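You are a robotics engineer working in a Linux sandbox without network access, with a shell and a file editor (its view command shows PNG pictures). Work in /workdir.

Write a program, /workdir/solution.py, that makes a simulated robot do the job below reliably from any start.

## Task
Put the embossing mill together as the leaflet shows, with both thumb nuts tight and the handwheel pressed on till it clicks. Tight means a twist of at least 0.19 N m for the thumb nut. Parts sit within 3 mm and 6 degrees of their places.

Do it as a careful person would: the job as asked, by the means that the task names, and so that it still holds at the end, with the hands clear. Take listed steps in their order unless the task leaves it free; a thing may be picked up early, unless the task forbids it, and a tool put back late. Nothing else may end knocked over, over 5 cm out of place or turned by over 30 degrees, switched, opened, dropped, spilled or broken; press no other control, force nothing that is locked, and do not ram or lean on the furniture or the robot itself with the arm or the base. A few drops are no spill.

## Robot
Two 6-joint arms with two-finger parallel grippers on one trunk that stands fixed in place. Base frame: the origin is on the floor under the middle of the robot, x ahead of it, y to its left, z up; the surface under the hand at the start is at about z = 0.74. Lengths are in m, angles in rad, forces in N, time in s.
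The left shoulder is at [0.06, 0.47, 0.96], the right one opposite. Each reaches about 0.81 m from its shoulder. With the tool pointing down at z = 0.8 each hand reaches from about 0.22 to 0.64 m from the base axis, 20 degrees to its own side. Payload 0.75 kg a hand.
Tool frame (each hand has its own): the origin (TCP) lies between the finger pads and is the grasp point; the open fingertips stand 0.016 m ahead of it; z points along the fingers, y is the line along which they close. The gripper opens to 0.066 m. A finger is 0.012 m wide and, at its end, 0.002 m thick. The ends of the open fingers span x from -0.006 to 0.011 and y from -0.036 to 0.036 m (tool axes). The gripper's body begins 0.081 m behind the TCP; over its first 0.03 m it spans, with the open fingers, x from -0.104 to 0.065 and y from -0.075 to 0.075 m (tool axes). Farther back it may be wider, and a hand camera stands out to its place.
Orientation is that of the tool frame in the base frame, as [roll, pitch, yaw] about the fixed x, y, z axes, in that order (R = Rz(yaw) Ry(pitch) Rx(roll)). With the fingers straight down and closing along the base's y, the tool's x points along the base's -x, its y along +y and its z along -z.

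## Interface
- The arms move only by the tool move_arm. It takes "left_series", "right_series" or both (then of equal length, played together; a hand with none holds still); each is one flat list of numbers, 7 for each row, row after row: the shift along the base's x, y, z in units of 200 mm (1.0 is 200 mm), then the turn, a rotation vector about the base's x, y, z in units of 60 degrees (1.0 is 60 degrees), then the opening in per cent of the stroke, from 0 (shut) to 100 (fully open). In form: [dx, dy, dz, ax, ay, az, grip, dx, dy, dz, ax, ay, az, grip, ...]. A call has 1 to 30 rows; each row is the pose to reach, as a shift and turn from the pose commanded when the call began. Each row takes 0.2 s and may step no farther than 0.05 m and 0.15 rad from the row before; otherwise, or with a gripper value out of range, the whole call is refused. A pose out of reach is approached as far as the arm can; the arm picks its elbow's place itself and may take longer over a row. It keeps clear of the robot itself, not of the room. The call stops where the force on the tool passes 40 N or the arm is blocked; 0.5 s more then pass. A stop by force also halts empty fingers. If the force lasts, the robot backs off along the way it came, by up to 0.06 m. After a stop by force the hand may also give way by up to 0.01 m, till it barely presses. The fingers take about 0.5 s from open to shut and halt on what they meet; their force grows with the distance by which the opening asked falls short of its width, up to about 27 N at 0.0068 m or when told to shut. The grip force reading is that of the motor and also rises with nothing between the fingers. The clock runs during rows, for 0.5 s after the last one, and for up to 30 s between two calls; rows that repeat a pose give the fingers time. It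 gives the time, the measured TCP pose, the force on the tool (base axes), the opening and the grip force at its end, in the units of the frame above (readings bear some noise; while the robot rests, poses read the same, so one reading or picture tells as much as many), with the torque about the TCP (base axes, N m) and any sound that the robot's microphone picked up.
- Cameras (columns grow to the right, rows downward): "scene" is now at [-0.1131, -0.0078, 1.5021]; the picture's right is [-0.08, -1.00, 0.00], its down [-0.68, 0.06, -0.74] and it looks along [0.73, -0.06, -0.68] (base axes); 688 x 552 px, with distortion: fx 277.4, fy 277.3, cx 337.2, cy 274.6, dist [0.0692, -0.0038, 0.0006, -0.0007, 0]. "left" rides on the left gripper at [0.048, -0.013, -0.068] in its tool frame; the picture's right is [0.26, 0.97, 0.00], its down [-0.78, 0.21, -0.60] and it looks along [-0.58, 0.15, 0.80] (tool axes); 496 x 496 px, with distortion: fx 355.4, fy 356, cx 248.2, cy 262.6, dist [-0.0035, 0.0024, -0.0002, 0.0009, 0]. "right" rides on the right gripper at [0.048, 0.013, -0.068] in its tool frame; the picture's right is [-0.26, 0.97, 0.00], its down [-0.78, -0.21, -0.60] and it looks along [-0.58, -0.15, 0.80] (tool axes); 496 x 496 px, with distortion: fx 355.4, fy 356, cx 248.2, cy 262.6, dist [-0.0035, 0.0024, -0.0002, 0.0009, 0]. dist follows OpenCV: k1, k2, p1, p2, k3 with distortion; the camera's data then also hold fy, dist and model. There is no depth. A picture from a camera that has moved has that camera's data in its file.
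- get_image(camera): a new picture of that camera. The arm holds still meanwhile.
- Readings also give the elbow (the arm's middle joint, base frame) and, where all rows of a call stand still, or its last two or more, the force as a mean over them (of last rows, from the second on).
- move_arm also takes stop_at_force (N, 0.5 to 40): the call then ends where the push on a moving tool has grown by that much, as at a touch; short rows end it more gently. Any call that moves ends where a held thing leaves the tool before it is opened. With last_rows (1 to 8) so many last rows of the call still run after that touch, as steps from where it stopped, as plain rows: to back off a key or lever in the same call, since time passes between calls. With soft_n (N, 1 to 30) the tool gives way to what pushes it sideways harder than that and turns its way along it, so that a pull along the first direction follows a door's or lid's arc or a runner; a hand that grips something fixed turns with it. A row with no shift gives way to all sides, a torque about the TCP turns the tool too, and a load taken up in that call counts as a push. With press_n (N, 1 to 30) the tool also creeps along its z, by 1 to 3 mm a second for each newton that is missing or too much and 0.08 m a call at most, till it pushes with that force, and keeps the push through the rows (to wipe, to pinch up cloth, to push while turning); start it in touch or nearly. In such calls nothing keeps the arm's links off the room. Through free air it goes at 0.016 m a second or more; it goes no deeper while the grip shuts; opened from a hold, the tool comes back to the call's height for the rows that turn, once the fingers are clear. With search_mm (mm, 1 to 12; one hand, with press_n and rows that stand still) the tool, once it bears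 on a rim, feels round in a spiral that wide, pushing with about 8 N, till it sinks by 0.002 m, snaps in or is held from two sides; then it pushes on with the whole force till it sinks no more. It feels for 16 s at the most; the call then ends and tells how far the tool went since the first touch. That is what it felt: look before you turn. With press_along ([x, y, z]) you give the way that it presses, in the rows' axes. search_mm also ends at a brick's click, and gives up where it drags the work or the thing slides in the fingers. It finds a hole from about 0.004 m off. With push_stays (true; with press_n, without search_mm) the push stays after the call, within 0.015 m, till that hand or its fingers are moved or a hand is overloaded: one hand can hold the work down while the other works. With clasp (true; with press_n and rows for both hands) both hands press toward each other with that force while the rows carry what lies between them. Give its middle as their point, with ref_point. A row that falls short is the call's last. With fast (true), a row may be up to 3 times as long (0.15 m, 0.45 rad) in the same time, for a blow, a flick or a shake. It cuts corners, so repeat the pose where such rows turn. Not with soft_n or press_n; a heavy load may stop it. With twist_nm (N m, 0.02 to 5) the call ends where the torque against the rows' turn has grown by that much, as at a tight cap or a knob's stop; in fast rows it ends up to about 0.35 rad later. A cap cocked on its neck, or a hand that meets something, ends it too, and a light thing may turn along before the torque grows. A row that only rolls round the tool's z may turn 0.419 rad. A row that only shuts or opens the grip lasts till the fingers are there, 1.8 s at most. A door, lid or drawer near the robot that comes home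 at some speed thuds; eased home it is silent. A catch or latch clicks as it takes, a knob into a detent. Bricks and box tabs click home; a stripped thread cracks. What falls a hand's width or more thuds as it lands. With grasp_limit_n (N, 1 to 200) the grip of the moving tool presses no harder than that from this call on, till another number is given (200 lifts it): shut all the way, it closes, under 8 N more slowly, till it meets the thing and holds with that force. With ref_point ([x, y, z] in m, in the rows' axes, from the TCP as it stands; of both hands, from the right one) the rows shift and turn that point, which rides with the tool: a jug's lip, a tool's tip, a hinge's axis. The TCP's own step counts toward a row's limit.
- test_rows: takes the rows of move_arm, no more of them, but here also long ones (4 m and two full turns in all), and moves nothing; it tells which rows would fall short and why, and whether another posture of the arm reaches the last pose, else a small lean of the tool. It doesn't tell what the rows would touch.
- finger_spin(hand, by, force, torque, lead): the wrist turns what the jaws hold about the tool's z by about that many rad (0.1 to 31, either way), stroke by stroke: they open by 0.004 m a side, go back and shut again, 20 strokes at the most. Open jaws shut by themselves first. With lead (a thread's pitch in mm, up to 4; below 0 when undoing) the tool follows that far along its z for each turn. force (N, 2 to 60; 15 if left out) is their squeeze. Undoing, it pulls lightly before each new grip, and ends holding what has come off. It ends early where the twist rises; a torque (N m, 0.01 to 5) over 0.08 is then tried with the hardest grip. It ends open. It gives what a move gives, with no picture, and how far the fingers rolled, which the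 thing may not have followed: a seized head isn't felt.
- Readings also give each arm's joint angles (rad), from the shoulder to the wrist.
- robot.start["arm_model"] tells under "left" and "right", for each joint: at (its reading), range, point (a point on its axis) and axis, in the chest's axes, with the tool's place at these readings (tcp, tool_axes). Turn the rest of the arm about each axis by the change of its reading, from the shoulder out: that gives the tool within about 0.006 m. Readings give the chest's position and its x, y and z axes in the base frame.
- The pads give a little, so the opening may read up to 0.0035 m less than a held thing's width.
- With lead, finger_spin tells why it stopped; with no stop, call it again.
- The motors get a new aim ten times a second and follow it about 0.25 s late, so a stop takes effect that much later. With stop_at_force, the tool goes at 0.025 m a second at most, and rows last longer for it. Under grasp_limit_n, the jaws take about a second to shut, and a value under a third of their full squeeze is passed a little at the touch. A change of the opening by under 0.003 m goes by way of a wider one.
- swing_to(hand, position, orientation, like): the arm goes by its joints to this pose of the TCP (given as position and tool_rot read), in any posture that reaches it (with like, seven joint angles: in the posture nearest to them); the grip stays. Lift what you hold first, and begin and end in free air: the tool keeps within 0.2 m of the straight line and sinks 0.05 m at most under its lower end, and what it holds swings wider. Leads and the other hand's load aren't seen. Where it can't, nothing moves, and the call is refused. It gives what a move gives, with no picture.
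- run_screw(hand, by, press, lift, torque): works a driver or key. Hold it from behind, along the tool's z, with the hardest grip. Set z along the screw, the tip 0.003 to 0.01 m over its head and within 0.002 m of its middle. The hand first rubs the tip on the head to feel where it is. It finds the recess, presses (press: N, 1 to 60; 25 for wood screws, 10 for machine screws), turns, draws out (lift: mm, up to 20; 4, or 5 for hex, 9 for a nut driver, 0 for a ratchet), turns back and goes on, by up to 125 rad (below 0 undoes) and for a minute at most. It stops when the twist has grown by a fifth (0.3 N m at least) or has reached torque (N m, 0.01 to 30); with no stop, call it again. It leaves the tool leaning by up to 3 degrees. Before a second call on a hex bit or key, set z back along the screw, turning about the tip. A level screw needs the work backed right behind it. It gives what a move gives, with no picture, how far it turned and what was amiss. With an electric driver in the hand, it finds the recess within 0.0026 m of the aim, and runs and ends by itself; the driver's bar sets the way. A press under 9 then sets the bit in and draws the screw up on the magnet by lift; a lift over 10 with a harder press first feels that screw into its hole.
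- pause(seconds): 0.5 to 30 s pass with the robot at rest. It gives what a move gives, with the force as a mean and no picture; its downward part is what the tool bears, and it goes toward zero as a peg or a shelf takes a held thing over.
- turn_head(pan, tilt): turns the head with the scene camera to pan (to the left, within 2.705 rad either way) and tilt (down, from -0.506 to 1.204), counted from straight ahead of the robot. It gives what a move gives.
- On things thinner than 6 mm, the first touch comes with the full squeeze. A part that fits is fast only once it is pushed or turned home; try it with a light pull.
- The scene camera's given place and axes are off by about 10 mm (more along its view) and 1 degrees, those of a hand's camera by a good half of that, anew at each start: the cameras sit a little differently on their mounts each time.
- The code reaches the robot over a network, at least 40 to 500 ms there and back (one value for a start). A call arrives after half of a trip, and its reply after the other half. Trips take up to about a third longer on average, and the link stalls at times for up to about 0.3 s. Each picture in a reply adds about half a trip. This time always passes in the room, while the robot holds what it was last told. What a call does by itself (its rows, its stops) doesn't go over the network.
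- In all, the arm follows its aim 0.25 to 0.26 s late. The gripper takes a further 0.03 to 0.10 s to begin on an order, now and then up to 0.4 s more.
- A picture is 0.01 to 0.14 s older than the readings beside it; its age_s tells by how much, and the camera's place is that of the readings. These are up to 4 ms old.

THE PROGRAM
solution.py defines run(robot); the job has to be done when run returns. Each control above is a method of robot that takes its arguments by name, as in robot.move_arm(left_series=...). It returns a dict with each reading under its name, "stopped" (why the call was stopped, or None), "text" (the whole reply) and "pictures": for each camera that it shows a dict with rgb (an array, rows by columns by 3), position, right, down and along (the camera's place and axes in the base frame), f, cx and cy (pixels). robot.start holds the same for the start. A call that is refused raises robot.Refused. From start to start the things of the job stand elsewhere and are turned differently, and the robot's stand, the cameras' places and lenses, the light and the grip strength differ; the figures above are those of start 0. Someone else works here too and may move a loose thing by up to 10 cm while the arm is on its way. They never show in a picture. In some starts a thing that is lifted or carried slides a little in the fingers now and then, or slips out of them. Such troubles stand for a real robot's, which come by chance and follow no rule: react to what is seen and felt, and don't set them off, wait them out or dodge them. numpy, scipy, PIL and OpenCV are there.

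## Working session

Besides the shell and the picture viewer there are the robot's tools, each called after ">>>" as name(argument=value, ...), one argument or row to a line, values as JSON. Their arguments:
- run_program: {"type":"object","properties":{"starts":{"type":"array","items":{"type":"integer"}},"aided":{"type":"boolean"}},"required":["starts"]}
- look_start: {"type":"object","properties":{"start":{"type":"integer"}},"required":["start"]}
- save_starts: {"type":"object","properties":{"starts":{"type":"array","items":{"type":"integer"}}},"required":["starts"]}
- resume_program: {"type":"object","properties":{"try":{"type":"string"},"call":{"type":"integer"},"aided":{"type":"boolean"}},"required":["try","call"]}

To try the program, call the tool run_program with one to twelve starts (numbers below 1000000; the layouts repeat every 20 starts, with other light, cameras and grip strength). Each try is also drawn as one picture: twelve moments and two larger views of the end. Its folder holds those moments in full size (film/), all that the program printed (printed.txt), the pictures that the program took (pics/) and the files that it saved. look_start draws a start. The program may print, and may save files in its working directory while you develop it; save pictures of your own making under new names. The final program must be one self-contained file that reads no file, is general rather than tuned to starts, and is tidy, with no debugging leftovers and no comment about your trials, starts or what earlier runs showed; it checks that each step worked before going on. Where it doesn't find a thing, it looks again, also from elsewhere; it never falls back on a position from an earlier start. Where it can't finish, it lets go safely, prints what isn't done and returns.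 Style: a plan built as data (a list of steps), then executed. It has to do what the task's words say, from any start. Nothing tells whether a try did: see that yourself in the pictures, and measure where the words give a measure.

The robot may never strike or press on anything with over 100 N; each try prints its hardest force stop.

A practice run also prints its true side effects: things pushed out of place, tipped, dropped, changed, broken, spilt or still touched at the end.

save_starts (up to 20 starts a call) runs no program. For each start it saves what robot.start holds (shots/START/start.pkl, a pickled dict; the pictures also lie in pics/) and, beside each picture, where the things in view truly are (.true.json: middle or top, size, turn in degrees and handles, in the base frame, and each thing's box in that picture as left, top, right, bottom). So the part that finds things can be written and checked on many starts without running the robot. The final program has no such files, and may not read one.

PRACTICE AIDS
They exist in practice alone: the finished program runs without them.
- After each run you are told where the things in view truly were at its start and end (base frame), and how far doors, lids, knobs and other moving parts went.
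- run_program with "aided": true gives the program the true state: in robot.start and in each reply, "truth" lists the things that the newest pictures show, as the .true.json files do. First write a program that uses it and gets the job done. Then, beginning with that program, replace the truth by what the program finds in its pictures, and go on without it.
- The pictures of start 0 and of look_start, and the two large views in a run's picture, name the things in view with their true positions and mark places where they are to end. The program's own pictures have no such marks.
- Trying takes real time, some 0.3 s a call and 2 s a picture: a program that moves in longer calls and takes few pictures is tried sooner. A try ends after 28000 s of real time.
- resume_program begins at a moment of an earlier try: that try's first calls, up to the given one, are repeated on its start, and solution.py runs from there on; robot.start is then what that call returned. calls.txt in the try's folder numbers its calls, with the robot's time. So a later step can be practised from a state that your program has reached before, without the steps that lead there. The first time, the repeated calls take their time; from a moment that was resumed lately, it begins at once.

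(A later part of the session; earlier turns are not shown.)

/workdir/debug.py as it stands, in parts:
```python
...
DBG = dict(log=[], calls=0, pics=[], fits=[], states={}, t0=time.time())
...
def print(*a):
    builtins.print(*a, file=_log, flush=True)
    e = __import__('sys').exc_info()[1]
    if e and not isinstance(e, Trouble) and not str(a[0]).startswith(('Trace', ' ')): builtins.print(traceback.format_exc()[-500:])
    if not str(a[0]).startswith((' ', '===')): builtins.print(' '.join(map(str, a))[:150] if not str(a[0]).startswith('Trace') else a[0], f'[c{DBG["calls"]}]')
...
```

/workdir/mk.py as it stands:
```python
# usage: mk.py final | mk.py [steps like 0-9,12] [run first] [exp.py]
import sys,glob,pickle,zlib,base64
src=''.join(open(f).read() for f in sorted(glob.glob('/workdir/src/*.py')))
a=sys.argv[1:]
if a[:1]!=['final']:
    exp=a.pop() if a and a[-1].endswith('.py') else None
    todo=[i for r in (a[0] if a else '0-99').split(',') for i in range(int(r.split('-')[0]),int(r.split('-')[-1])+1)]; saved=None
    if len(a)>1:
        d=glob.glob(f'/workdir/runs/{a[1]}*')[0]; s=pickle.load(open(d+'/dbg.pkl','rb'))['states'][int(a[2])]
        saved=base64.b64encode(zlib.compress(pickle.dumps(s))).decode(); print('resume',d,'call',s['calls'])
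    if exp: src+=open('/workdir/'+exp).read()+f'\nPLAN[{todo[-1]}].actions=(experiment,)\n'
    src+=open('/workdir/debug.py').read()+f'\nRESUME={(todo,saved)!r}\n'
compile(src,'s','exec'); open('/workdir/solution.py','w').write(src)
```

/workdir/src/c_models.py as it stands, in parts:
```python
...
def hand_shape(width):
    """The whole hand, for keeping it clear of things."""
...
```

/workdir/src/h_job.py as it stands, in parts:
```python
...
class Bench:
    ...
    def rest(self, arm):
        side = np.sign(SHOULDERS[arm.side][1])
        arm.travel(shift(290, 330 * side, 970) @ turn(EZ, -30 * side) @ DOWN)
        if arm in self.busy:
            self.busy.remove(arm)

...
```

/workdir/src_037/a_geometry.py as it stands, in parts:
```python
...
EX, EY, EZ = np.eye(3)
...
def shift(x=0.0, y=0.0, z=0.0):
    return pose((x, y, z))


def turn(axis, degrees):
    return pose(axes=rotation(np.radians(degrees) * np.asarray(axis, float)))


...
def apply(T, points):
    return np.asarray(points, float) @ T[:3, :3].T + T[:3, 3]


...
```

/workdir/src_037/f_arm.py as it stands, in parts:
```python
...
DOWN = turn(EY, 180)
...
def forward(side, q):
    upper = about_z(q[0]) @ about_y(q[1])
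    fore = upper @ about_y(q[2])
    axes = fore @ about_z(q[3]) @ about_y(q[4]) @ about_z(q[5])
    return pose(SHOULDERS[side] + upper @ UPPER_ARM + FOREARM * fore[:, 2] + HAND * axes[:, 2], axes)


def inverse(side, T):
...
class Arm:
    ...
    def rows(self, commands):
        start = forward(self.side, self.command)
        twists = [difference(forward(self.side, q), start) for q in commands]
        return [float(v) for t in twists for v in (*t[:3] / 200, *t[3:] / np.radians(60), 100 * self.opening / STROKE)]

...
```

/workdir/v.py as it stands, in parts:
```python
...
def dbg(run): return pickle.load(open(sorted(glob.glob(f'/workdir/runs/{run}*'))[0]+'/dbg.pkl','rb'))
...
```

View /workdir/runs/038_start3/film.png

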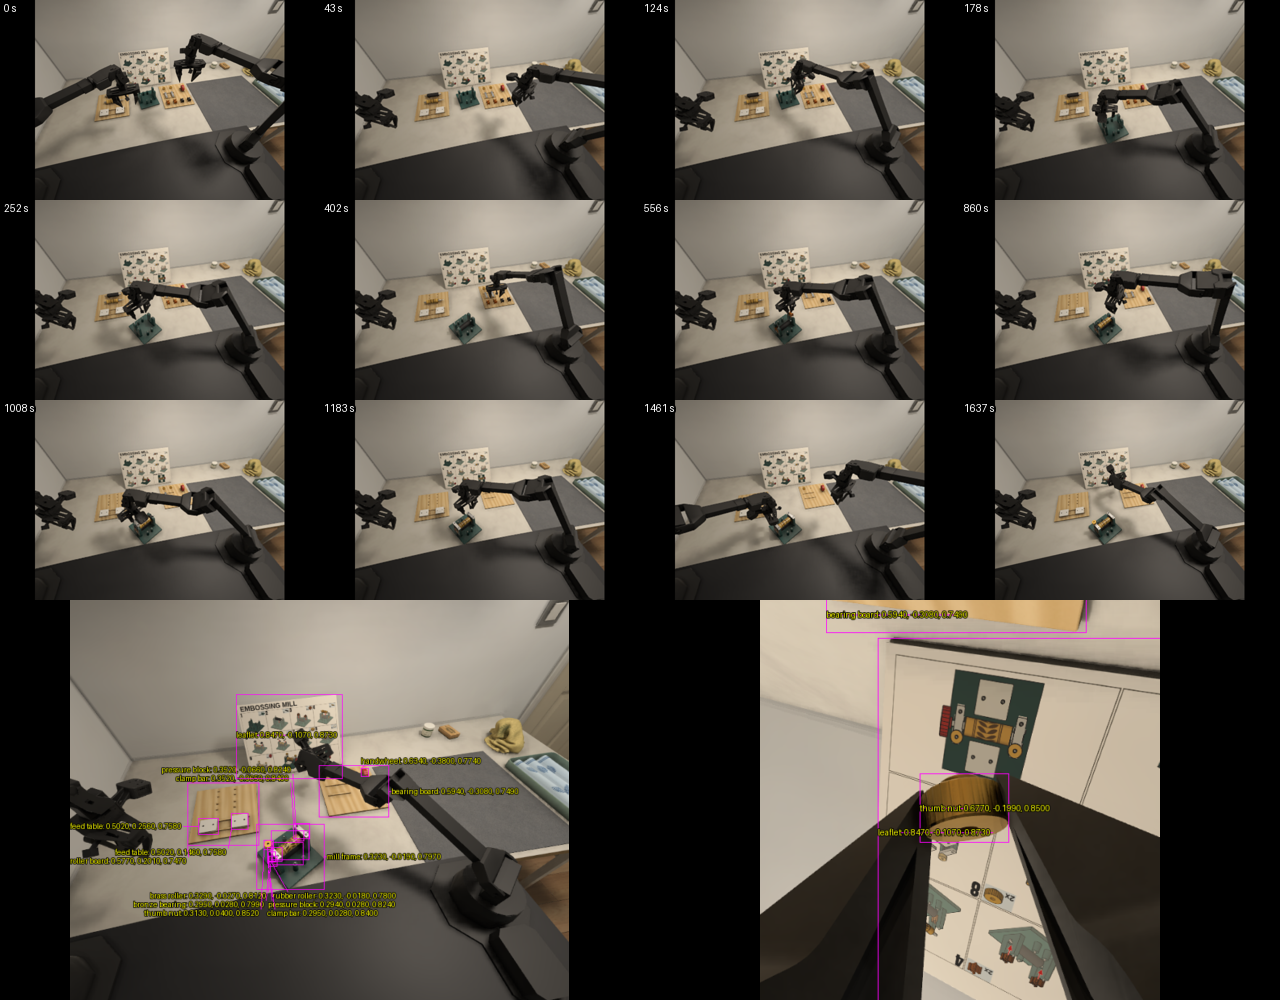

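```bash
cd /workdir; sed -n '/=== step 10/,/=== step 11/p' runs/038_start3/log.txt | grep -v "    fit\|roll\|push" | cut -c1-230 | head -120; grep -c "out of reach" runs/03[678]*/log.txt
```

```text
=== step 10 thumb nut far from the handwheel: call 612, t 1182.8, 841 s real, 150 s cpu
      mv r c613 err [ 0.67  0.96  5.55  0.5  -0.83 -0.14] F [3.5, 2.9, 0.5] w 65.8
      mv l c614 err [-0.68  0.59 -3.8   0.24  0.37 -0.02] F [-3.1, 5.3, -0.9] w 65.8
  P131 left call 615 tool [285.64  61.69 986.73] w 65.8
      mv l c616 err [ 1.07  0.85 -0.72  0.16  0.12 -0.06] F [-1.5, 4.0, 0.0] w 65.8
  P132 left call 617 tool [304.79   3.95 989.81] w 65.8
      mv l c619 err [ 1.07 -1.56  0.49  0.18 -0.08 -0.04] F [4.9, -5.3, 0.9] w 65.8
  P133 left call 620 tool [345.38  76.95 991.02] w 65.8
   fit_all 0.24
   examine thumb nut False at [325.26  41.24 846.7 ] up [0.04 0.01 1.  ]
ABSENT thumb nut far from the handwheel False along -4.8 aside 1.4
 pick thumb nut at [ 680.7  -300.    753.73] by right cost 6.0 grip [  0.   -10.98  18.75] leans [35, 35]
      mv l c622 err [-2.02  0.87  2.78 -0.55 -0.79  0.13] F [2.8, -1.7, 0.8] w 65.8
      mv r c625 err [-0.24 -4.57 -2.66 -0.39  0.39 -0.07] F [-1.1, -1.2, 1.3] w 65.8
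  P134 right call 626 tool [ 637.85 -289.06  811.5 ] w 65.8
      mv r c627 err [-0.99 -0.49 -0.95 -0.23  0.31 -0.12] F [-5.0, -3.4, 2.1] w 65.8
  P135 right call 628 tool [ 655.85 -290.54  786.51] w 65.8
      mv r c630 err [ 1.17 -0.45  0.68  0.1  -0.18 -0.11] F [-5.8, -2.6, 2.2] w 32.4
      mv r c631 err [ 0.64  0.9   0.53  0.23 -0.39  0.29] F [2.4, 0.7, 1.4] w 32.4
      mv r c632 err [ 0.56  0.48  0.41  0.21 -0.27 -0.07] F [-1.4, 0.1, 0.9] w 32.4
      mv r c633 err [-1.   -0.21  0.1  -0.15  0.36  0.04] F [-5.7, -3.4, 1.6] w 32.4
      mv r c634 err [ 1.    2.01  1.9  -0.02  0.02  0.31] F [-7.4, -2.4, 2.4] w 32.4
      mv r c635 err [ 0.56 -0.65  1.67 -0.06 -0.22 -0.22] F [1.0, 0.9, 1.6] w 32.4
      mv r c636 err [ 0.36 -0.19  0.58  0.04 -0.15 -0.01] F [0.4, 0.2, 1.2] w 32.4
   shut 22.1 33.0
      mv r c638 err [-2.03 -0.17 -4.88 -0.04  0.48  0.06] F [7.7, 3.9, -4.6] w 22.1
      mv r c639 err [-0.96 -0.8  -1.75 -0.02  0.09 -0.07] F [0.7, 1.0, -2.9] w 22.1
  P136 right call 640 tool [ 666.35 -296.26  897.39] w 22.1
   reply move_arm ["right hand out of reach, approached as far as the arm can: row 2 (row 2: the arm would meet the robot's body; short by 0.007 m and 0.0 rad)"] None
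      mv r c642 err [ 1.66  2.82 37.5   0.41 -0.48 -0.58] F [-0.4, 1.0, 1.2] w 22.1
   reply move_arm ["right hand out of reach, approached as far as the arm can: row 1 (row 1: the arm would meet the robot's body; short by 0.005 m and 0.0 rad)"] None
      mv r c643 err [ 1.96  2.34 52.48  0.29 -0.49 -0.61] F [-0.7, 0.1, 1.0] w 22.1
   reply move_arm ["right hand out of reach, approached as far as the arm can: row 1 (row 1: the arm would meet the robot's body; short by 0.006 m and 0.0 rad)"] None
      mv r c644 err [ 1.96  2.33 52.29  0.28 -0.49 -0.61] F [-0.8, 0.0, 0.3] w 22.1
   reply move_arm ["right hand out of reach, approached as far as the arm can: row 1 (row 1: the arm would meet the robot's body; short by 0.006 m and 0.0 rad)"] None
      mv r c645 err [ 1.86  2.23 52.09  0.25 -0.48 -0.6 ] F [0.3, 0.8, 1.1] w 22.1
   reply move_arm ["right hand out of reach, approached as far as the arm can: row 2 (row 2: the arm would meet the robot's body; short by 0.005 m and 0.0 rad)"] None
      mv contact r c647 err [ 1.75  2.11 63.57  0.21 -0.48 -0.58] F [-0.7, -0.6, 0.5] w 22.1
   reply move_arm ['heard: thud'] None
   reply move_arm ['right hand out of reach, approached as far as the arm can: row 2 (row 2: joint 2 at its end (1 is at the shoulder); short by 0.007 m and 0.017 rad)'] None
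      mv r c650 err [34.59 43.78 11.05  1.39 -4.52  0.55] F [-1.0, -3.5, -0.4] w 35.2
 pick thumb nut at [291.9  122.06 747.56] by left cost 0.9 grip [ 0.  -3.4 21. ] leans [1, 0]
      mv r c652 err [-93.36 -72.92  36.45  -7.2    6.69 -16.7 ] F [2.2, 0.9, 1.9] w 35.2
      mv l c654 err [-0.94  1.27  2.63 -0.43 -0.33  0.2 ] F [1.1, -0.3, 1.3] w 65.8
  P137 left call 655 tool [292.07 125.99 823.72] w 65.8
 pick thumb nut at [302.64 148.69 748.3 ] by left cost 0.9 grip [ 0.  -3.4 21. ] leans [1, 0]
      mv l c657 err [ 1.51 -1.45  0.22 -0.24  0.09  0.25] F [1.2, -1.0, 1.3] w 65.8
  P138 left call 658 tool [306.94 147.01 822.04] w 65.8
      mv l c659 err [ 0.6   0.16 -0.39  0.13 -0.16  0.02] F [0.8, 0.0, 1.9] w 65.8
  P139 left call 660 tool [304.67 149.29 786.68] w 65.8
      mv l c662 err [-1.31 -0.46  0.68  0.23  0.27 -0.62] F [-0.5, 0.1, 2.3] w 32.0
      mv l c663 err [ 1.13 -1.03  1.06 -0.4  -0.17  0.28] F [1.1, -1.3, 1.4] w 32.0
      mv l c664 err [ 0.7  -0.51  0.86 -0.18  0.04  0.21] F [0.3, -0.1, 1.1] w 32.0
      mv l c665 err [ 0.76 -0.03  0.98 -0.05 -0.1  -0.03] F [0.7, -0.5, 1.5] w 32.0
      mv l c666 err [-1.75  0.25  0.19  0.38  0.23 -0.13] F [-2.7, 3.3, 2.2] w 32.0
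      mv l c667 err [ 1.5  -1.1   0.96 -0.35 -0.25 -0.16] F [0.6, -0.7, 1.6] w 32.0
      mv l c668 err [ 0.1   0.52  0.02 -0.02 -0.08  0.37] F [-1.0, 0.8, 1.1] w 32.0
   shut 23.7 33.4
      mv l c670 err [-1.1  -1.46  0.46 -0.23 -0.08 -0.39] F [0.5, -1.1, -4.5] w 23.7
      mv l c671 err [-0.84  1.89 -0.95 -0.2   0.17  0.05] F [0.9, 0.1, -2.8] w 23.7
  P140 left call 672 tool [302.14 150.48 899.94] w 23.7
      mv l c673 err [-1.97  2.1  -4.93  1.09  0.21 -0.09] F [-2.9, 5.6, -1.0] w 23.7
  P141 left call 674 tool [323.44  40.73 891.6 ] w 23.7
   => along 26.91 (27.1) aside 2.59 off [-2.46  0.86 26.91  0.27  0.98 -0.22]
      mv l c675 err [ 1.13 -2.95  4.81 -0.51 -0.18 -0.11] F [0.3, -1.2, 1.7] w 23.7
      mv l c676 err [ 0.86 -0.79 -0.35 -0.14 -0.21 -0.  ] F [-0.5, 0.9, 0.5] w 23.7
      mv l c677 err [-1.53  1.38 -2.56  0.27  0.27 -0.26] F [0.2, -1.3, -0.4] w 24.1
      mv l c678 err [-1.6   1.37 -2.14  0.38  0.29  0.07] F [0.2, -0.3, -2.9] w 24.1
      mv l c679 err [-0.23 -1.28  1.45 -0.08 -0.06 -0.07] F [0.1, 0.3, -2.0] w 24.1
      mv l c680 err [-0.78  0.03 -1.71 -0.02 -0.02 -0.05] F [3.6, -6.2, -1.4] w 24.1
  P142 left call 681 tool [323.1   38.58 882.22] w 24.1
   => along 18.05 (18.1) aside 0.79 off [-0.28 -0.74 18.05 -0.07  0.03 -0.  ]
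   feel_in (13, 7) True in 11 steps, F [0.  0.  0.7]
INJECT at 8.100874496986524
      mv contact l c695 err [-0.22  0.29 -1.28  0.44  0.2  -0.23] F [0.4, -0.8, -2.8] w 31.7
thumb nut far from the handwheel: INJECTED slip
      mv contact l c698 err [-0.64  0.94 -1.95  0.13  0.08  0.  ] F [0.3, -0.7, -2.4] w 8.0
      mv l c701 err [-1.4   1.76  5.76 -0.62 -0.9   0.24] F [2.8, -2.7, 1.2] w 65.8
      mv r c702 err [ 12.33  -0.46 -72.19  -1.56   0.76  -2.12] F [-2.0, -4.8, 0.1] w 35.2
  P143 right call 703 tool [255.53 -90.82 957.13] w 35.2
   offsets [-34.48  -5.59  -0.16  65.52 -22.83   8.85] [ 12.21 -16.39  25.29 -45.97 -75.68  -2.16] [332.53 -17.07 -59.36]
      mv r c704 err [-4.66 14.39 34.67  0.52  0.92  0.86] F [3.7, 2.7, 0.5] w 35.2
      mv l c705 err [-0.96  0.9   1.08  0.18 -0.1  -0.08] F [-2.7, 5.4, -1.4] w 65.8
  P144 left call 706 tool [284.77  62.67 991.6 ] w 65.8
      mv l c707 err [ 0.03  1.02 -0.32  0.08  0.16  0.19] F [-3.3, 5.0, -1.6] w 65.8
  P145 left call 708 tool [303.15   4.79 990.2 ] w 65.8
      mv l c710 err [ 0.51 -0.76  1.5  -0.08 -0.38 -0.08] F [5.7, -6.7, 1.0] w 65.8
  P146 left call 711 tool [344.25  78.4  992.03] w 65.8
   fit_all 0.81
   examine thumb nut True at [322.68  39.2  854.31] up [-0.03  0.02  1.  ]
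      mv l c712 err [ 1.18  0.85  0.31  0.03  0.13 -0.03] F [1.0, 1.1, 1.8] w 65.8
  P147 left call 713 tool [325.92  40.1  900.93] w 65.8
   inspect 4.9 (5.1) score 0.77 frame [331.99 -16.91] -59.1
      mv l c714 err [-0.82  0.29 -0.88  0.01 -0.15  0.24] F [-3.6, 5.3, -0.6] w 65.8
      mv l c716 err [ 1.04 -1.71  0.19 -0.2   0.24  0.21] F [4.1, -6.2, 0.3] w 65.8
   shut 23.2 9.5
      mv contact l c719 err [ 0.37  0.24  1.05 -0.05 -0.11  0.23] F [1.1, -1.6, 7.5] w 23.0
  P148 left call 724 tool [322.2   45.01 863.15] w 41.8
   inspect 5.4 (5.5) score 0.60 frame [332.58 -18.48] -59.0
      mv l c725 err [-1.72 -0.16 -0.64  0.05 -0.04 -0.02] F [3.0, -4.9, -1.9] w 41.8
   shut 22.700000000000003 9.3
      mv contact l c731 err [ 0.2   0.1   1.6  -0.01 -0.01  0.13] F [-2.5, 5.8, 4.5] w 22.7
  P149 left call 736 tool [324.2   44.84 864.61] w 41.9
   inspect 4.7 (4.7) score 0.60 frame [332.67 -18.66] -59.0
      mv l c737 err [ 1.68  0.23 -1.27  0.22 -0.    0.06] F [5.2, -6.9, -0.8] w 41.9
   shut 22.9 9.9
      mv contact l c740 err [ 0.19  0.12  1.63 -0.11 -0.08  0.02] F [2.7, -2.6, 6.0] w 22.9
  P150 left call 745 tool [323.11  44.86 864.36] w 41.8
   inspect 3.9 (3.9) score 0.62 frame [332.84 -18.57] -59.0
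      mv l c746 err [ 0.    1.41 -1.64  0.45  0.07 -0.36] F [0.1, -1.4, -2.3] w 41.8
   shut 22.9 9.9
      mv contact l c749 err [ 0.3   0.02  1.37 -0.16  0.    0.21] F [1.3, -1.0, 8.2] w 22.9
  P151 left call 754 tool [322.5   43.23 865.58] w 42.1
   inspect 3.1 (3.1) score 0.64 frame [332.73 -18.65] -59.0
      mv l c755 err [ 1.08 -1.08  1.3  -0.45 -0.27  0.14] F [5.1, -6.8, -0.7] w 42.1
   shut 22.700000000000003 9.6
      mv contact l c758 err [ 0.19  0.02  1.84 -0.05 -0.03  0.13] F [0.1, 1.9, 7.0] w 22.7
  P152 left call 763 tool [320.87  44.38 859.68] w 42.0
   inspect 2.2 (2.2) score 0.60 frame [332.77 -18.66] -59.1
      mv l c764 err [-2.07  0.82 -2.55  0.49  0.38 -0.12] F [0.3, -1.4, -2.2] w 42.0
runs/036_start14/log.txt:0
runs/036_start15/log.txt:0
runs/036_start16/log.txt:0
runs/036_start17/log.txt:0
runs/036_start18/log.txt:0
runs/036_start19/log.txt:0
runs/036_start20/log.txt:0
runs/036_start21/log.txt:0
runs/037_start22/log.txt:0
runs/037_start23/log.txt:0
runs/037_start24/log.txt:0
runs/037_start25/log.txt:0
runs/037_start26/log.txt:0
runs/037_start27/log.txt:1
runs/037_start28/log.txt:0
runs/037_start34/log.txt:0
runs/038_start12/log.txt:0
runs/038_start26/log.txt:0
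runs/038_start3/log.txt:12
runs/038_start9/log.txt:0
```

```bash
cd /workdir; grep -H "out of reach" runs/0*/log.txt | grep -v 038_start3/ | cut -c1-260 | head -30; grep -n -B8 -A5 "out of reach" runs/037_start27/log.txt | cut -c1-200; python3 - <<'E'
from v import *
D=dbg('038_start3')
for r in D['log']:
    if r[1]=='right' and 640<=r[0]<=652: print(r[0],r[2].round(2),forward('right',r[2])[:3,3].round(0),'cmd',r[3].round(2),forward('right',r[3])[:3,3].round(0), forward('right',r[3])[:3,0].round(2), forward('right',r[3])[:3,2].round(2))
E
grep -rn "test_rows" *.py | head -5
```

```text
runs/032_start2/log.txt:   reply move_arm ['right hand out of reach, approached as far as the arm can: row 2 (row 2: the arm would meet the other arm; short by 0.007 m and 0.0 rad)'] None
runs/032_start2/log.txt:   reply move_arm ['right hand out of reach, approached as far as the arm can: row 3 (row 3: the arm would meet the other arm; short by 0.007 m and 0.0 rad)'] None
runs/032_start2/log.txt:   reply move_arm ['right hand out of reach, approached as far as the arm can: row 1 (row 1: the arm would meet the other arm; short by 0.004 m and 0.0 rad)'] None
runs/032_start2/log.txt:   reply move_arm ['right hand out of reach, approached as far as the arm can: row 1 (row 1: the arm would meet the other arm; short by 0.006 m and 0.0 rad)'] None
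runs/032_start2/log.txt:   reply move_arm ['right hand out of reach, approached as far as the arm can: row 1 (row 1: the arm would meet the other arm; short by 0.005 m and 0.0 rad)'] None
runs/032_start2/log.txt:   reply move_arm ['right hand out of reach, approached as far as the arm can: row 1 (row 1: the arm would meet the other arm; short by 0.004 m and 0.0 rad)'] None
runs/032_start2/log.txt:   reply move_arm ['right hand out of reach, approached as far as the arm can: row 3 (row 3: the arm would meet the other arm; short by 0.003 m and 0.0 rad)'] None
runs/032_start2/log.txt:   reply move_arm ['right hand out of reach, approached as far as the arm can: row 1 (row 1: the arm would meet the other arm; short by 0.008 m and 0.0 rad)'] None
runs/032_start2/log.txt:   reply move_arm ['right hand out of reach, approached as far as the arm can: row 1 (row 1: the arm would meet the other arm; short by 0.005 m and 0.017 rad)'] None
runs/032_start2/log.txt:   reply move_arm ['right hand out of reach, approached as far as the arm can: row 1 (row 1: the arm would meet the other arm; short by 0.004 m and 0.0 rad)'] None
runs/032_start2/log.txt:   reply move_arm ['right hand out of reach, approached as far as the arm can: row 1 (row 1: the arm would meet the other arm; short by 0.026 m and 0.017 rad)'] None
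runs/032_start2/log.txt:   reply move_arm ['right hand out of reach, approached as far as the arm can: row 2 (row 2: the arm would meet the other arm; short by 0.008 m and 0.0 rad)'] None
runs/032_start2/log.txt:   reply move_arm ['right hand out of reach, approached as far as the arm can: row 2 (row 2: the arm would meet the other arm; short by 0.018 m and 0.017 rad)'] None
runs/032_start2/log.txt:   reply move_arm ['right hand out of reach, approached as far as the arm can: row 1 (row 1: the arm would meet the other arm; short by 0.007 m and 0.017 rad)'] None
runs/032_start2/log.txt:   reply move_arm ['right hand out of reach, approached as far as the arm can: row 1 (row 1: the arm would meet the other arm; short by 0.003 m and 0.0 rad)'] None
runs/032_start2/log.txt:   reply move_arm ["right hand out of reach, approached as far as the arm can: row 7 (row 7: the arm would meet the robot's body; short by 0.015 m and 0.0 rad)"] None
runs/032_start2/log.txt:   reply move_arm ["right hand out of reach, approached as far as the arm can: row 1 (row 1: the arm would meet the robot's body; short by 0.014 m and 0.0 rad)"] None
runs/032_start2/log.txt:   reply move_arm ["right hand out of reach, approached as far as the arm can: row 1 (row 1: the arm would meet the robot's body; short by 0.008 m and 0.0 rad)"] None
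runs/032_start2/log.txt:   reply move_arm ["right hand out of reach, approached as far as the arm can: row 1 (row 1: the arm would meet the robot's body; short by 0.011 m and 0.0 rad)"] None
runs/032_start2/log.txt:   reply move_arm ["right hand out of reach, approached as far as the arm can: row 1 (row 1: the arm would meet the robot's body; short by 0.007 m and 0.0 rad)"] None
runs/032_start2/log.txt:   reply move_arm ["right hand out of reach, approached as far as the arm can: row 1 (row 1: the arm would meet the robot's body; short by 0.008 m and 0.0 rad)"] None
runs/032_start2/log.txt:   reply move_arm ["right hand out of reach, approached as far as the arm can: row 6 (row 6: the arm would meet the robot's body; short by 0.007 m and 0.0 rad)"] None
runs/032_start2/log.txt:   reply move_arm ["right hand out of reach, approached as far as the arm can: row 1 (row 1: the arm would meet the robot's body; short by 0.004 m and 0.0 rad)"] None
runs/032_start2/log.txt:   reply move_arm ['right hand out of reach, approached as far as the arm can: row 13 (row 13: the arm is stretched; short by 0.003 m and 0.0 rad)'] None
runs/032_start2/log.txt:   reply move_arm ['right hand out of reach, approached as far as the arm can: row 1 (row 1: the arm is stretched; short by 0.008 m and 0.0 rad)'] None
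runs/032_start2/log.txt:   reply move_arm ['right hand out of reach, approached as far as the arm can: row 3 (row 3: the arm is stretched; short by 0.008 m and 0.0 rad)'] None
runs/032_start2/log.txt:   reply move_arm ['right hand out of reach, approached as far as the arm can: row 2 (row 2: the arm is stretched; short by 0.006 m and 0.0 rad)'] None
runs/032_start2/log.txt:   reply move_arm ['right hand out of reach, approached as far as the arm can: row 2 (row 2: the arm is stretched; short by 0.006 m and 0.0 rad)'] None
runs/032_start2/log.txt:   reply move_arm ['right hand out of reach, approached as far as the arm can: row 2 (row 2: the arm is stretched; short by 0.006 m and 0.0 rad)'] None
runs/032_start2/log.txt:   reply move_arm ['right hand out of reach, approached as far as the arm can: row 6 (row 6: joint 2 at its end (1 is at the shoulder); short by 0.013 m and 0.0 rad)'] None
1180-      mv r c833 err [-1.72 -0.46 -1.81 -0.18  0.07  0.29] F [-3.3, -2.2, -0.4] w 35.3
1181-  P131 right call 834 tool [ 326.42 -277.39  897.37] w 35.3
1182-      mv r c836 err [-0.42 -0.33 -0.47  0.06  0.12 -0.25] F [-2.3, -3.1, -0.4] w 35.3
1183-  P132 right call 837 tool [ 304.41 -192.97  898.71] w 35.3
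1184-   fit_all 0.65
1185-   examine thumb nut True at [ 325.35 -232.62  748.73] up [-1.    0.   -0.01]
1186-   loose 9 calls [('thumb nut', 325, -233, 749, 17)]
1187- pick thumb nut at [ 325.35 -232.62  748.73] by right cost 11.9 grip [  0.   -13.04  13.98] leans [40, 38]
1188:   reply move_arm ["right hand out of reach, approached as far as the arm can: row 1 (row 1: the arm would meet the robot's body; short by 0.004 m and 0.0 rad)"] None
1189-      mv r c840 err [ 2.07  3.51  6.18  0.54 -0.56 -0.28] F [1.2, 0.6, 1.8] w 65.9
1190-  P133 right call 841 tool [ 280.86 -231.69  812.93] w 65.9
1191-    fit thumb nut 0.71 e52 d[-5.16 -3.2   0.05  0.02 -0.04 -0.25] sd[0.87 0.26 0.65 0.68 0.64 1.45]
1192-      mv r c842 err [-2.2  -1.05 -0.2   0.03  0.59  0.35] F [-1.2, -2.1, 2.0] w 65.9
1193-  P134 right call 843 tool [ 294.55 -237.48  779.08] w 65.9
641 [ 1.38  0.82  1.09 -0.66  0.89 -2.02] [270. 120. 861.] cmd [ 1.38  0.82  1.08 -0.66  0.89 -2.01] [273. 124. 866.] [0.64 0.45 0.62] [ 0.55  0.3  -0.78]
642 [ 1.38  0.89  1.11 -0.7   0.83 -1.95] [271. 121. 822.] cmd [ 1.38  0.93  1.12 -0.74  0.77 -1.9 ] [270. 123. 797.] [0.64 0.46 0.61] [ 0.54  0.3  -0.79]
643 [ 1.38  0.89  1.11 -0.71  0.83 -1.95] [271. 120. 820.] cmd [ 1.38  1.02  1.14 -0.79  0.69 -1.83] [268. 118. 742.] [0.64 0.47 0.6 ] [ 0.52  0.31 -0.8 ]
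644 [ 1.38  0.89  1.11 -0.71  0.83 -1.95] [271. 120. 820.] cmd [ 1.37  1.1   1.15 -0.84  0.6  -1.76] [261. 109. 690.] [0.65 0.49 0.58] [ 0.49  0.31 -0.81]
645 [ 1.38  0.89  1.11 -0.7   0.83 -1.95] [271. 120. 820.] cmd [ 1.37  1.19  1.17 -0.89  0.52 -1.69] [251.  95. 638.] [0.66 0.51 0.55] [ 0.45  0.31 -0.83]
646 [ 1.38  0.89  1.11 -0.71  0.83 -1.95] [271. 120. 820.] cmd [ 1.37  1.29  1.17 -0.95  0.42 -1.61] [238.  77. 580.] [0.67 0.53 0.51] [ 0.4   0.31 -0.86]
647 [ 1.38  0.89  1.11 -0.71  0.83 -1.95] [271. 120. 819.] cmd [ 1.37  1.3   1.17 -0.95  0.42 -1.6 ] [237.  76. 577.] [0.67 0.53 0.51] [ 0.4   0.31 -0.86]
648 [ 1.38  0.91  0.87 -0.67  0.99 -2.07] [284. 145. 883.] cmd [ 1.38  1.17  1.16 -0.89  0.52 -1.69] [251. 101. 647.] [0.66 0.51 0.56] [ 0.46  0.32 -0.83]
649 [ 1.38  0.91  0.87 -0.68  0.99 -2.07] [285. 145. 884.] cmd [ 1.38  1.17  1.16 -0.89  0.52 -1.69] [251. 101. 647.] [0.66 0.51 0.56] [ 0.46  0.32 -0.83]
650 [ 1.38  1.17  0.27 -0.66  1.24 -2.26] [301. 177. 924.] cmd [ 1.41  1.09  1.01 -0.86  0.71 -1.79] [264. 146. 746.] [0.59 0.46 0.66] [ 0.56  0.35 -0.75]
651 [ 0.9   0.11  1.64 -0.32  1.42 -0.73] [ 347. -210. 1007.] cmd [ 0.93  0.19  2.24 -0.52  0.68 -0.4 ] [ 309. -244.  826.] [ 0.14 -0.98  0.16] [ 0.31 -0.11 -0.94]
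652 [ 0.53 -0.56  2.28 -0.1   1.62  0.26] [ 197. -412. 1007.] cmd [ 0.6  -0.32  2.88 -0.27  0.74  0.48] [ 163. -443.  818.] [-0.95 -0.31  0.09] [-0.01 -0.23 -0.97]
```

```bash
cd /workdir; cat > e24.py <<'E'

def experiment(bench, step):
    arm = bench.arms[0]
    bench.rest(bench.arms[1]); bench.rest(arm)
    raw = bench.robot._r
    out = []
    def blocked(T):
        qs = [inverse('right', shift(60, 0, 170) @ T), inverse('right', shift(0, 0, 170) @ T), inverse('right', T)]
        text = raw.test_rows(right_series=arm.rows(qs))['text']
        if len(out) < 1: print('  ', text[:400])
        return 'body' in text, text
    for y in (-330, -150, 100):
        for lean, roll, z in ((38, 0, 760), (38, 0, 790), (38, 0, 820), (25, 0, 760), (38, 90, 760), (38, 165, 760), (0, 0, 760), (0, 90, 760)):
            lo, hi, why = 130, 400, ''
            def at(x):
                b = np.degrees(np.arctan2(y + 470, x - 60))
                return shift(x, y, z) @ turn(EZ, b) @ turn(EY, -lean) @ turn(EZ, 180 + roll) @ DOWN
            for _ in range(6):
                b, text = blocked(at((lo + hi) / 2))
                if b: lo = (lo + hi) / 2; why = text
                else: hi = (lo + hi) / 2
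            out.append((y, lean, roll, z, lo, hi, at(hi), why))
            print(f' y {y} lean {lean} roll {roll} z {z}: x {lo:.0f}..{hi:.0f} {why[:150]!r}')
    DBG['map'] = out
E
python3 mk.py 0 e24.py
```

```text
(no output)
```

>>> run_program(
  starts=[0],
)

```text
start 0: the program ran to its end; ended at 41 s after 150 calls; force stops 0; side effects: none; picture: runs/039_start0/film.png
truly, at the start (base frame, m): mill frame middle [0.528, -0.072, 0.797], turned -82.0 degrees; rubber roller middle [0.676, 0.172, 0.764], turned -180.0 degrees; brass roller middle [0.606, 0.161, 0.764], turned -180.0 degrees; bronze bearing middle [0.495, -0.225, 0.762], turned -90.0 degrees; pressure block middle [0.495, -0.34, 0.76], turned -90.0 degrees; clamp bar middle [0.58, -0.23, 0.758], turned -90.0 degrees; feed table middle [0.509, 0.226, 0.758], turned -90.0 degrees; bronze bearing middle [0.495, -0.282, 0.762], turned -90.0 degrees; pressure block middle [0.495, -0.397, 0.76], turned -90.0 degrees; clamp bar middle [0.58, -0.285, 0.758], turned -90.0 degrees; feed table middle [0.509, 0.116, 0.758], turned -90.0 degrees; thumb nut middle [0.665, -0.232, 0.755], turned 90.0 degrees; thumb nut middle [0.665, -0.294, 0.755], turned 90.0 degrees; handwheel middle [0.619, -0.381, 0.774], turned 0.0 degrees; bearing board middle [0.58, -0.31, 0.749], turned -90.0 degrees; roller board middle [0.584, 0.171, 0.747], turned -90.0 degrees
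truly, at the end (base frame, m): mill frame middle [0.528, -0.072, 0.797], turned -82.0 degrees; rubber roller middle [0.676, 0.172, 0.764], turned -180.0 degrees; brass roller middle [0.606, 0.161, 0.764], turned -180.0 degrees; bronze bearing middle [0.495, -0.225, 0.762], turned -90.0 degrees; pressure block middle [0.495, -0.34, 0.76], turned -90.0 degrees; clamp bar middle [0.58, -0.23, 0.758], turned -90.0 degrees; feed table middle [0.509, 0.226, 0.758], turned -90.0 degrees; bronze bearing middle [0.495, -0.282, 0.762], turned -90.0 degrees; pressure block middle [0.495, -0.397, 0.76], turned -90.0 degrees; clamp bar middle [0.58, -0.285, 0.758], turned -90.0 degrees; feed table middle [0.509, 0.116, 0.758], turned -90.0 degrees; thumb nut middle [0.665, -0.232, 0.755], turned 90.0 degrees; thumb nut middle [0.665, -0.294, 0.755], turned 90.0 degrees; handwheel middle [0.619, -0.381, 0.774], turned 0.0 degrees; bearing board middle [0.58, -0.31, 0.749], turned -90.0 degrees; roller board middle [0.584, 0.171, 0.747], turned -90.0 degrees
The mill is put together. [c6]
END 6 calls, 0 pictures, 34 s real, 1 s cpu [c6]
```

```bash
cd /workdir; cut -c1-230 runs/039_start0/log.txt; python3 - <<'E'
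from v import *
D=dbg('039_start0')
C=np.concatenate(hand_shape(66).corners)
for y,lean,roll,z,lo,hi,T,why in D['map']:
    P=apply(T,C); 
    s=' '.join(f'{zz}:{P[P[:,2]<zz][:,0].min():.0f}' for zz in (800,820,840,870,900,1000) if (P[:,2]<zz).any())
    print(y,lean,roll,z,round(hi),'|',s)
E
```

```text
=== step 0 find the frame and the parts: call 0, t 0.0, 0 s real, 1 s cpu
      mv contact l c1 err [-0.4   0.79 -3.2   0.26  0.19  0.01] F [0.6, -0.3, -2.5] w 66.0
      mv l c3 err [ 2.7  -1.81  4.99 -0.44 -1.07 -0.23] F [3.4, -1.0, 0.8] w 66.0
      mv contact r c4 err [-1.36 -0.39 -2.6  -0.2   0.61  0.01] F [0.9, -0.7, -2.5] w 66.3
      mv r c6 err [ 0.71 -0.7   6.21  0.43 -1.   -0.03] F [4.0, 1.8, 0.5] w 66.3
   right hand would fall short: row 2, 3 (row 2: joint 6 at its end (1 is at the shoulder); short by 0.005 m and 0.0 rad; no clear posture reaches the last pose from here; it does with the tool turned by [-0.297, 0.436, 0.0] rad a
   right hand would fall short: row 2, 3 (row 2: the arm would meet the robot's body; short by 0.02 m and 0.0 rad; no clear posture reaches the last pose from here)
   right hand would fall short: row 3 (row 3: the arm would meet the robot's body; short by 0.17 m and 0.0 rad; no clear posture reaches the last pose from here)
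   right hand would fall short: row 2, 3 (row 2: joint 6 at its end (1 is at the shoulder); short by 0.005 m and 0.0 rad; no clear posture reaches the last pose from here)
   right hand would fall short: row 2, 3 (row 2: joint 6 at its end (1 is at the shoulder); short by 0.005 m and 0.0 rad; no clear posture reaches the last pose from here)
   right hand would fall short: row 2, 3 (row 2: joint 6 at its end (1 is at the shoulder); short by 0.005 m and 0.0 rad; no clear posture reaches the last pose from here)
 y -330 lean 38 roll 0 z 760: x 231..235 "right hand would fall short: row 3 (row 3: the arm would meet the robot's body; short by 0.17 m and 0.0 rad; no clear posture reaches the last pose fr"
 y -330 lean 38 roll 0 z 790: x 231..235 "right hand would fall short: row 3 (row 3: the arm would meet the robot's body; short by 0.138 m and 0.0 rad; no clear posture reaches the last pose f"
 y -330 lean 38 roll 0 z 820: x 185..189 "right hand would fall short: row 3 (row 3: the arm would meet the robot's body; short by 0.138 m and 0.0 rad; no clear posture reaches the last pose f"
 y -330 lean 25 roll 0 z 760: x 138..143 "right hand would fall short: row 2, 3 (row 2: the arm would meet the robot's body; short by 0.014 m and 0.0 rad; no clear posture reaches the last pos"
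 y -330 lean 38 roll 90 z 760: x 286..290 "right hand would fall short: row 3 (row 3: the arm would meet the robot's body; short by 0.044 m and 0.0 rad; no clear posture reaches the last pose f"
 y -330 lean 38 roll 165 z 760: x 273..278 "right hand would fall short: row 3 (row 3: the arm would meet the robot's body; short by 0.048 m and 0.0 rad; no clear posture reaches the last pose f"
 y -330 lean 0 roll 0 z 760: x 130..134 ''
 y -330 lean 0 roll 90 z 760: x 240..244 "right hand would fall short: row 3 (row 3: the arm would meet the robot's body; short by 0.028 m and 0.0 rad; no clear posture reaches the last pose f"
 y -150 lean 38 roll 0 z 760: x 290..295 "right hand would fall short: row 3 (row 3: the arm would meet the robot's body; short by 0.049 m and 0.017 rad; no clear posture reaches the last pose"
 y -150 lean 38 roll 0 z 790: x 290..295 "right hand would fall short: row 3 (row 3: the arm would meet the robot's body; short by 0.016 m and 0.017 rad; no clear posture reaches the last pose"
 y -150 lean 38 roll 0 z 820: x 130..134 ''
 y -150 lean 25 roll 0 z 760: x 130..134 ''
 y -150 lean 38 roll 90 z 760: x 252..257 "right hand would fall short: row 3 (row 3: the arm would meet the robot's body; short by 0.007 m and 0.0 rad; no clear posture reaches the last pose f"
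 y -150 lean 38 roll 165 z 760: x 265..269 "right hand would fall short: row 3 (row 3: the arm would meet the robot's body; short by 0.012 m and 0.0 rad; no clear posture reaches the last pose f"
 y -150 lean 0 roll 0 z 760: x 130..134 ''
 y -150 lean 0 roll 90 z 760: x 227..231 "right hand would fall short: row 3 (row 3: the arm would meet the robot's body; short by 0.031 m and 0.0 rad; no clear posture reaches the last pose f"
 y 100 lean 38 roll 0 z 760: x 130..134 ''
 y 100 lean 38 roll 0 z 790: x 130..134 ''
 y 100 lean 38 roll 0 z 820: x 130..134 ''
 y 100 lean 25 roll 0 z 760: x 130..134 ''
 y 100 lean 38 roll 90 z 760: x 248..252 "right hand would fall short: row 3 (row 3: the arm would meet the robot's body; short by 0.005 m and 0.0 rad; no clear posture reaches the last pose f"
 y 100 lean 38 roll 165 z 760: x 265..269 "right hand would fall short: row 3 (row 3: the arm would meet the robot's body; short by 0.005 m and 0.0 rad; no clear posture reaches the last pose f"
 y 100 lean 0 roll 0 z 760: x 130..134 ''
 y 100 lean 0 roll 90 z 760: x 227..231 "right hand would fall short: row 3 (row 3: the arm would meet the robot's body; short by 0.005 m and 0.0 rad; no clear posture reaches the last pose f"
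The mill is put together.
END 6 calls, 0 pictures, 34 s real, 1 s cpu
-330 38 0 760 235 | 800:116 820:90 840:90 870:90 900:77 1000:77
-330 38 0 790 235 | 800:116 820:116 840:90 870:90 900:90 1000:77
-330 38 0 820 189 | 820:169 840:81 870:58 900:58 1000:44
-330 25 0 760 143 | 800:56 820:56 840:49 870:42 900:42 1000:38
-330 38 90 760 290 | 800:184 820:167 840:167 870:167 900:143 1000:143
-330 38 165 760 278 | 800:172 820:172 840:172 870:172 900:165 1000:137
-330 0 0 760 134 | 800:75 820:71 840:71 870:56 900:56 1000:56
-330 0 90 760 244 | 800:187 820:181 840:181 870:168 900:168 1000:168
-150 38 0 760 295 | 800:196 820:177 840:177 870:177 900:162 1000:162
-150 38 0 790 295 | 800:196 820:196 840:177 870:177 900:177 1000:162
-150 38 0 820 134 | 820:102 840:71 870:45 900:41 1000:41
-150 25 0 760 134 | 800:68 820:68 840:48 870:45 900:45 1000:45
-150 38 90 760 257 | 800:170 820:162 840:162 870:162 900:150 1000:150
-150 38 165 760 269 | 800:180 820:180 840:173 870:163 900:163 1000:155
-150 0 0 760 134 | 800:75 820:72 840:72 870:55 900:55 1000:55
-150 0 90 760 231 | 800:188 820:180 840:162 870:162 900:162 1000:162
100 38 0 760 134 | 800:70 820:51 840:48 870:48 900:48 1000:48
100 38 0 790 134 | 800:94 820:70 840:51 870:48 900:48 1000:48
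100 38 0 820 134 | 820:101 840:73 870:51 900:48 1000:48
100 25 0 760 134 | 800:71 820:71 840:52 870:51 900:51 1000:51
100 38 90 760 252 | 800:172 820:167 840:167 870:167 900:167 1000:167
100 38 165 760 269 | 800:196 820:196 840:176 870:170 900:170 1000:170
100 0 0 760 134 | 800:75 820:73 840:73 870:56 900:56 1000:56
100 0 90 760 231 | 800:197 820:189 840:162 870:162 900:162 1000:162
```

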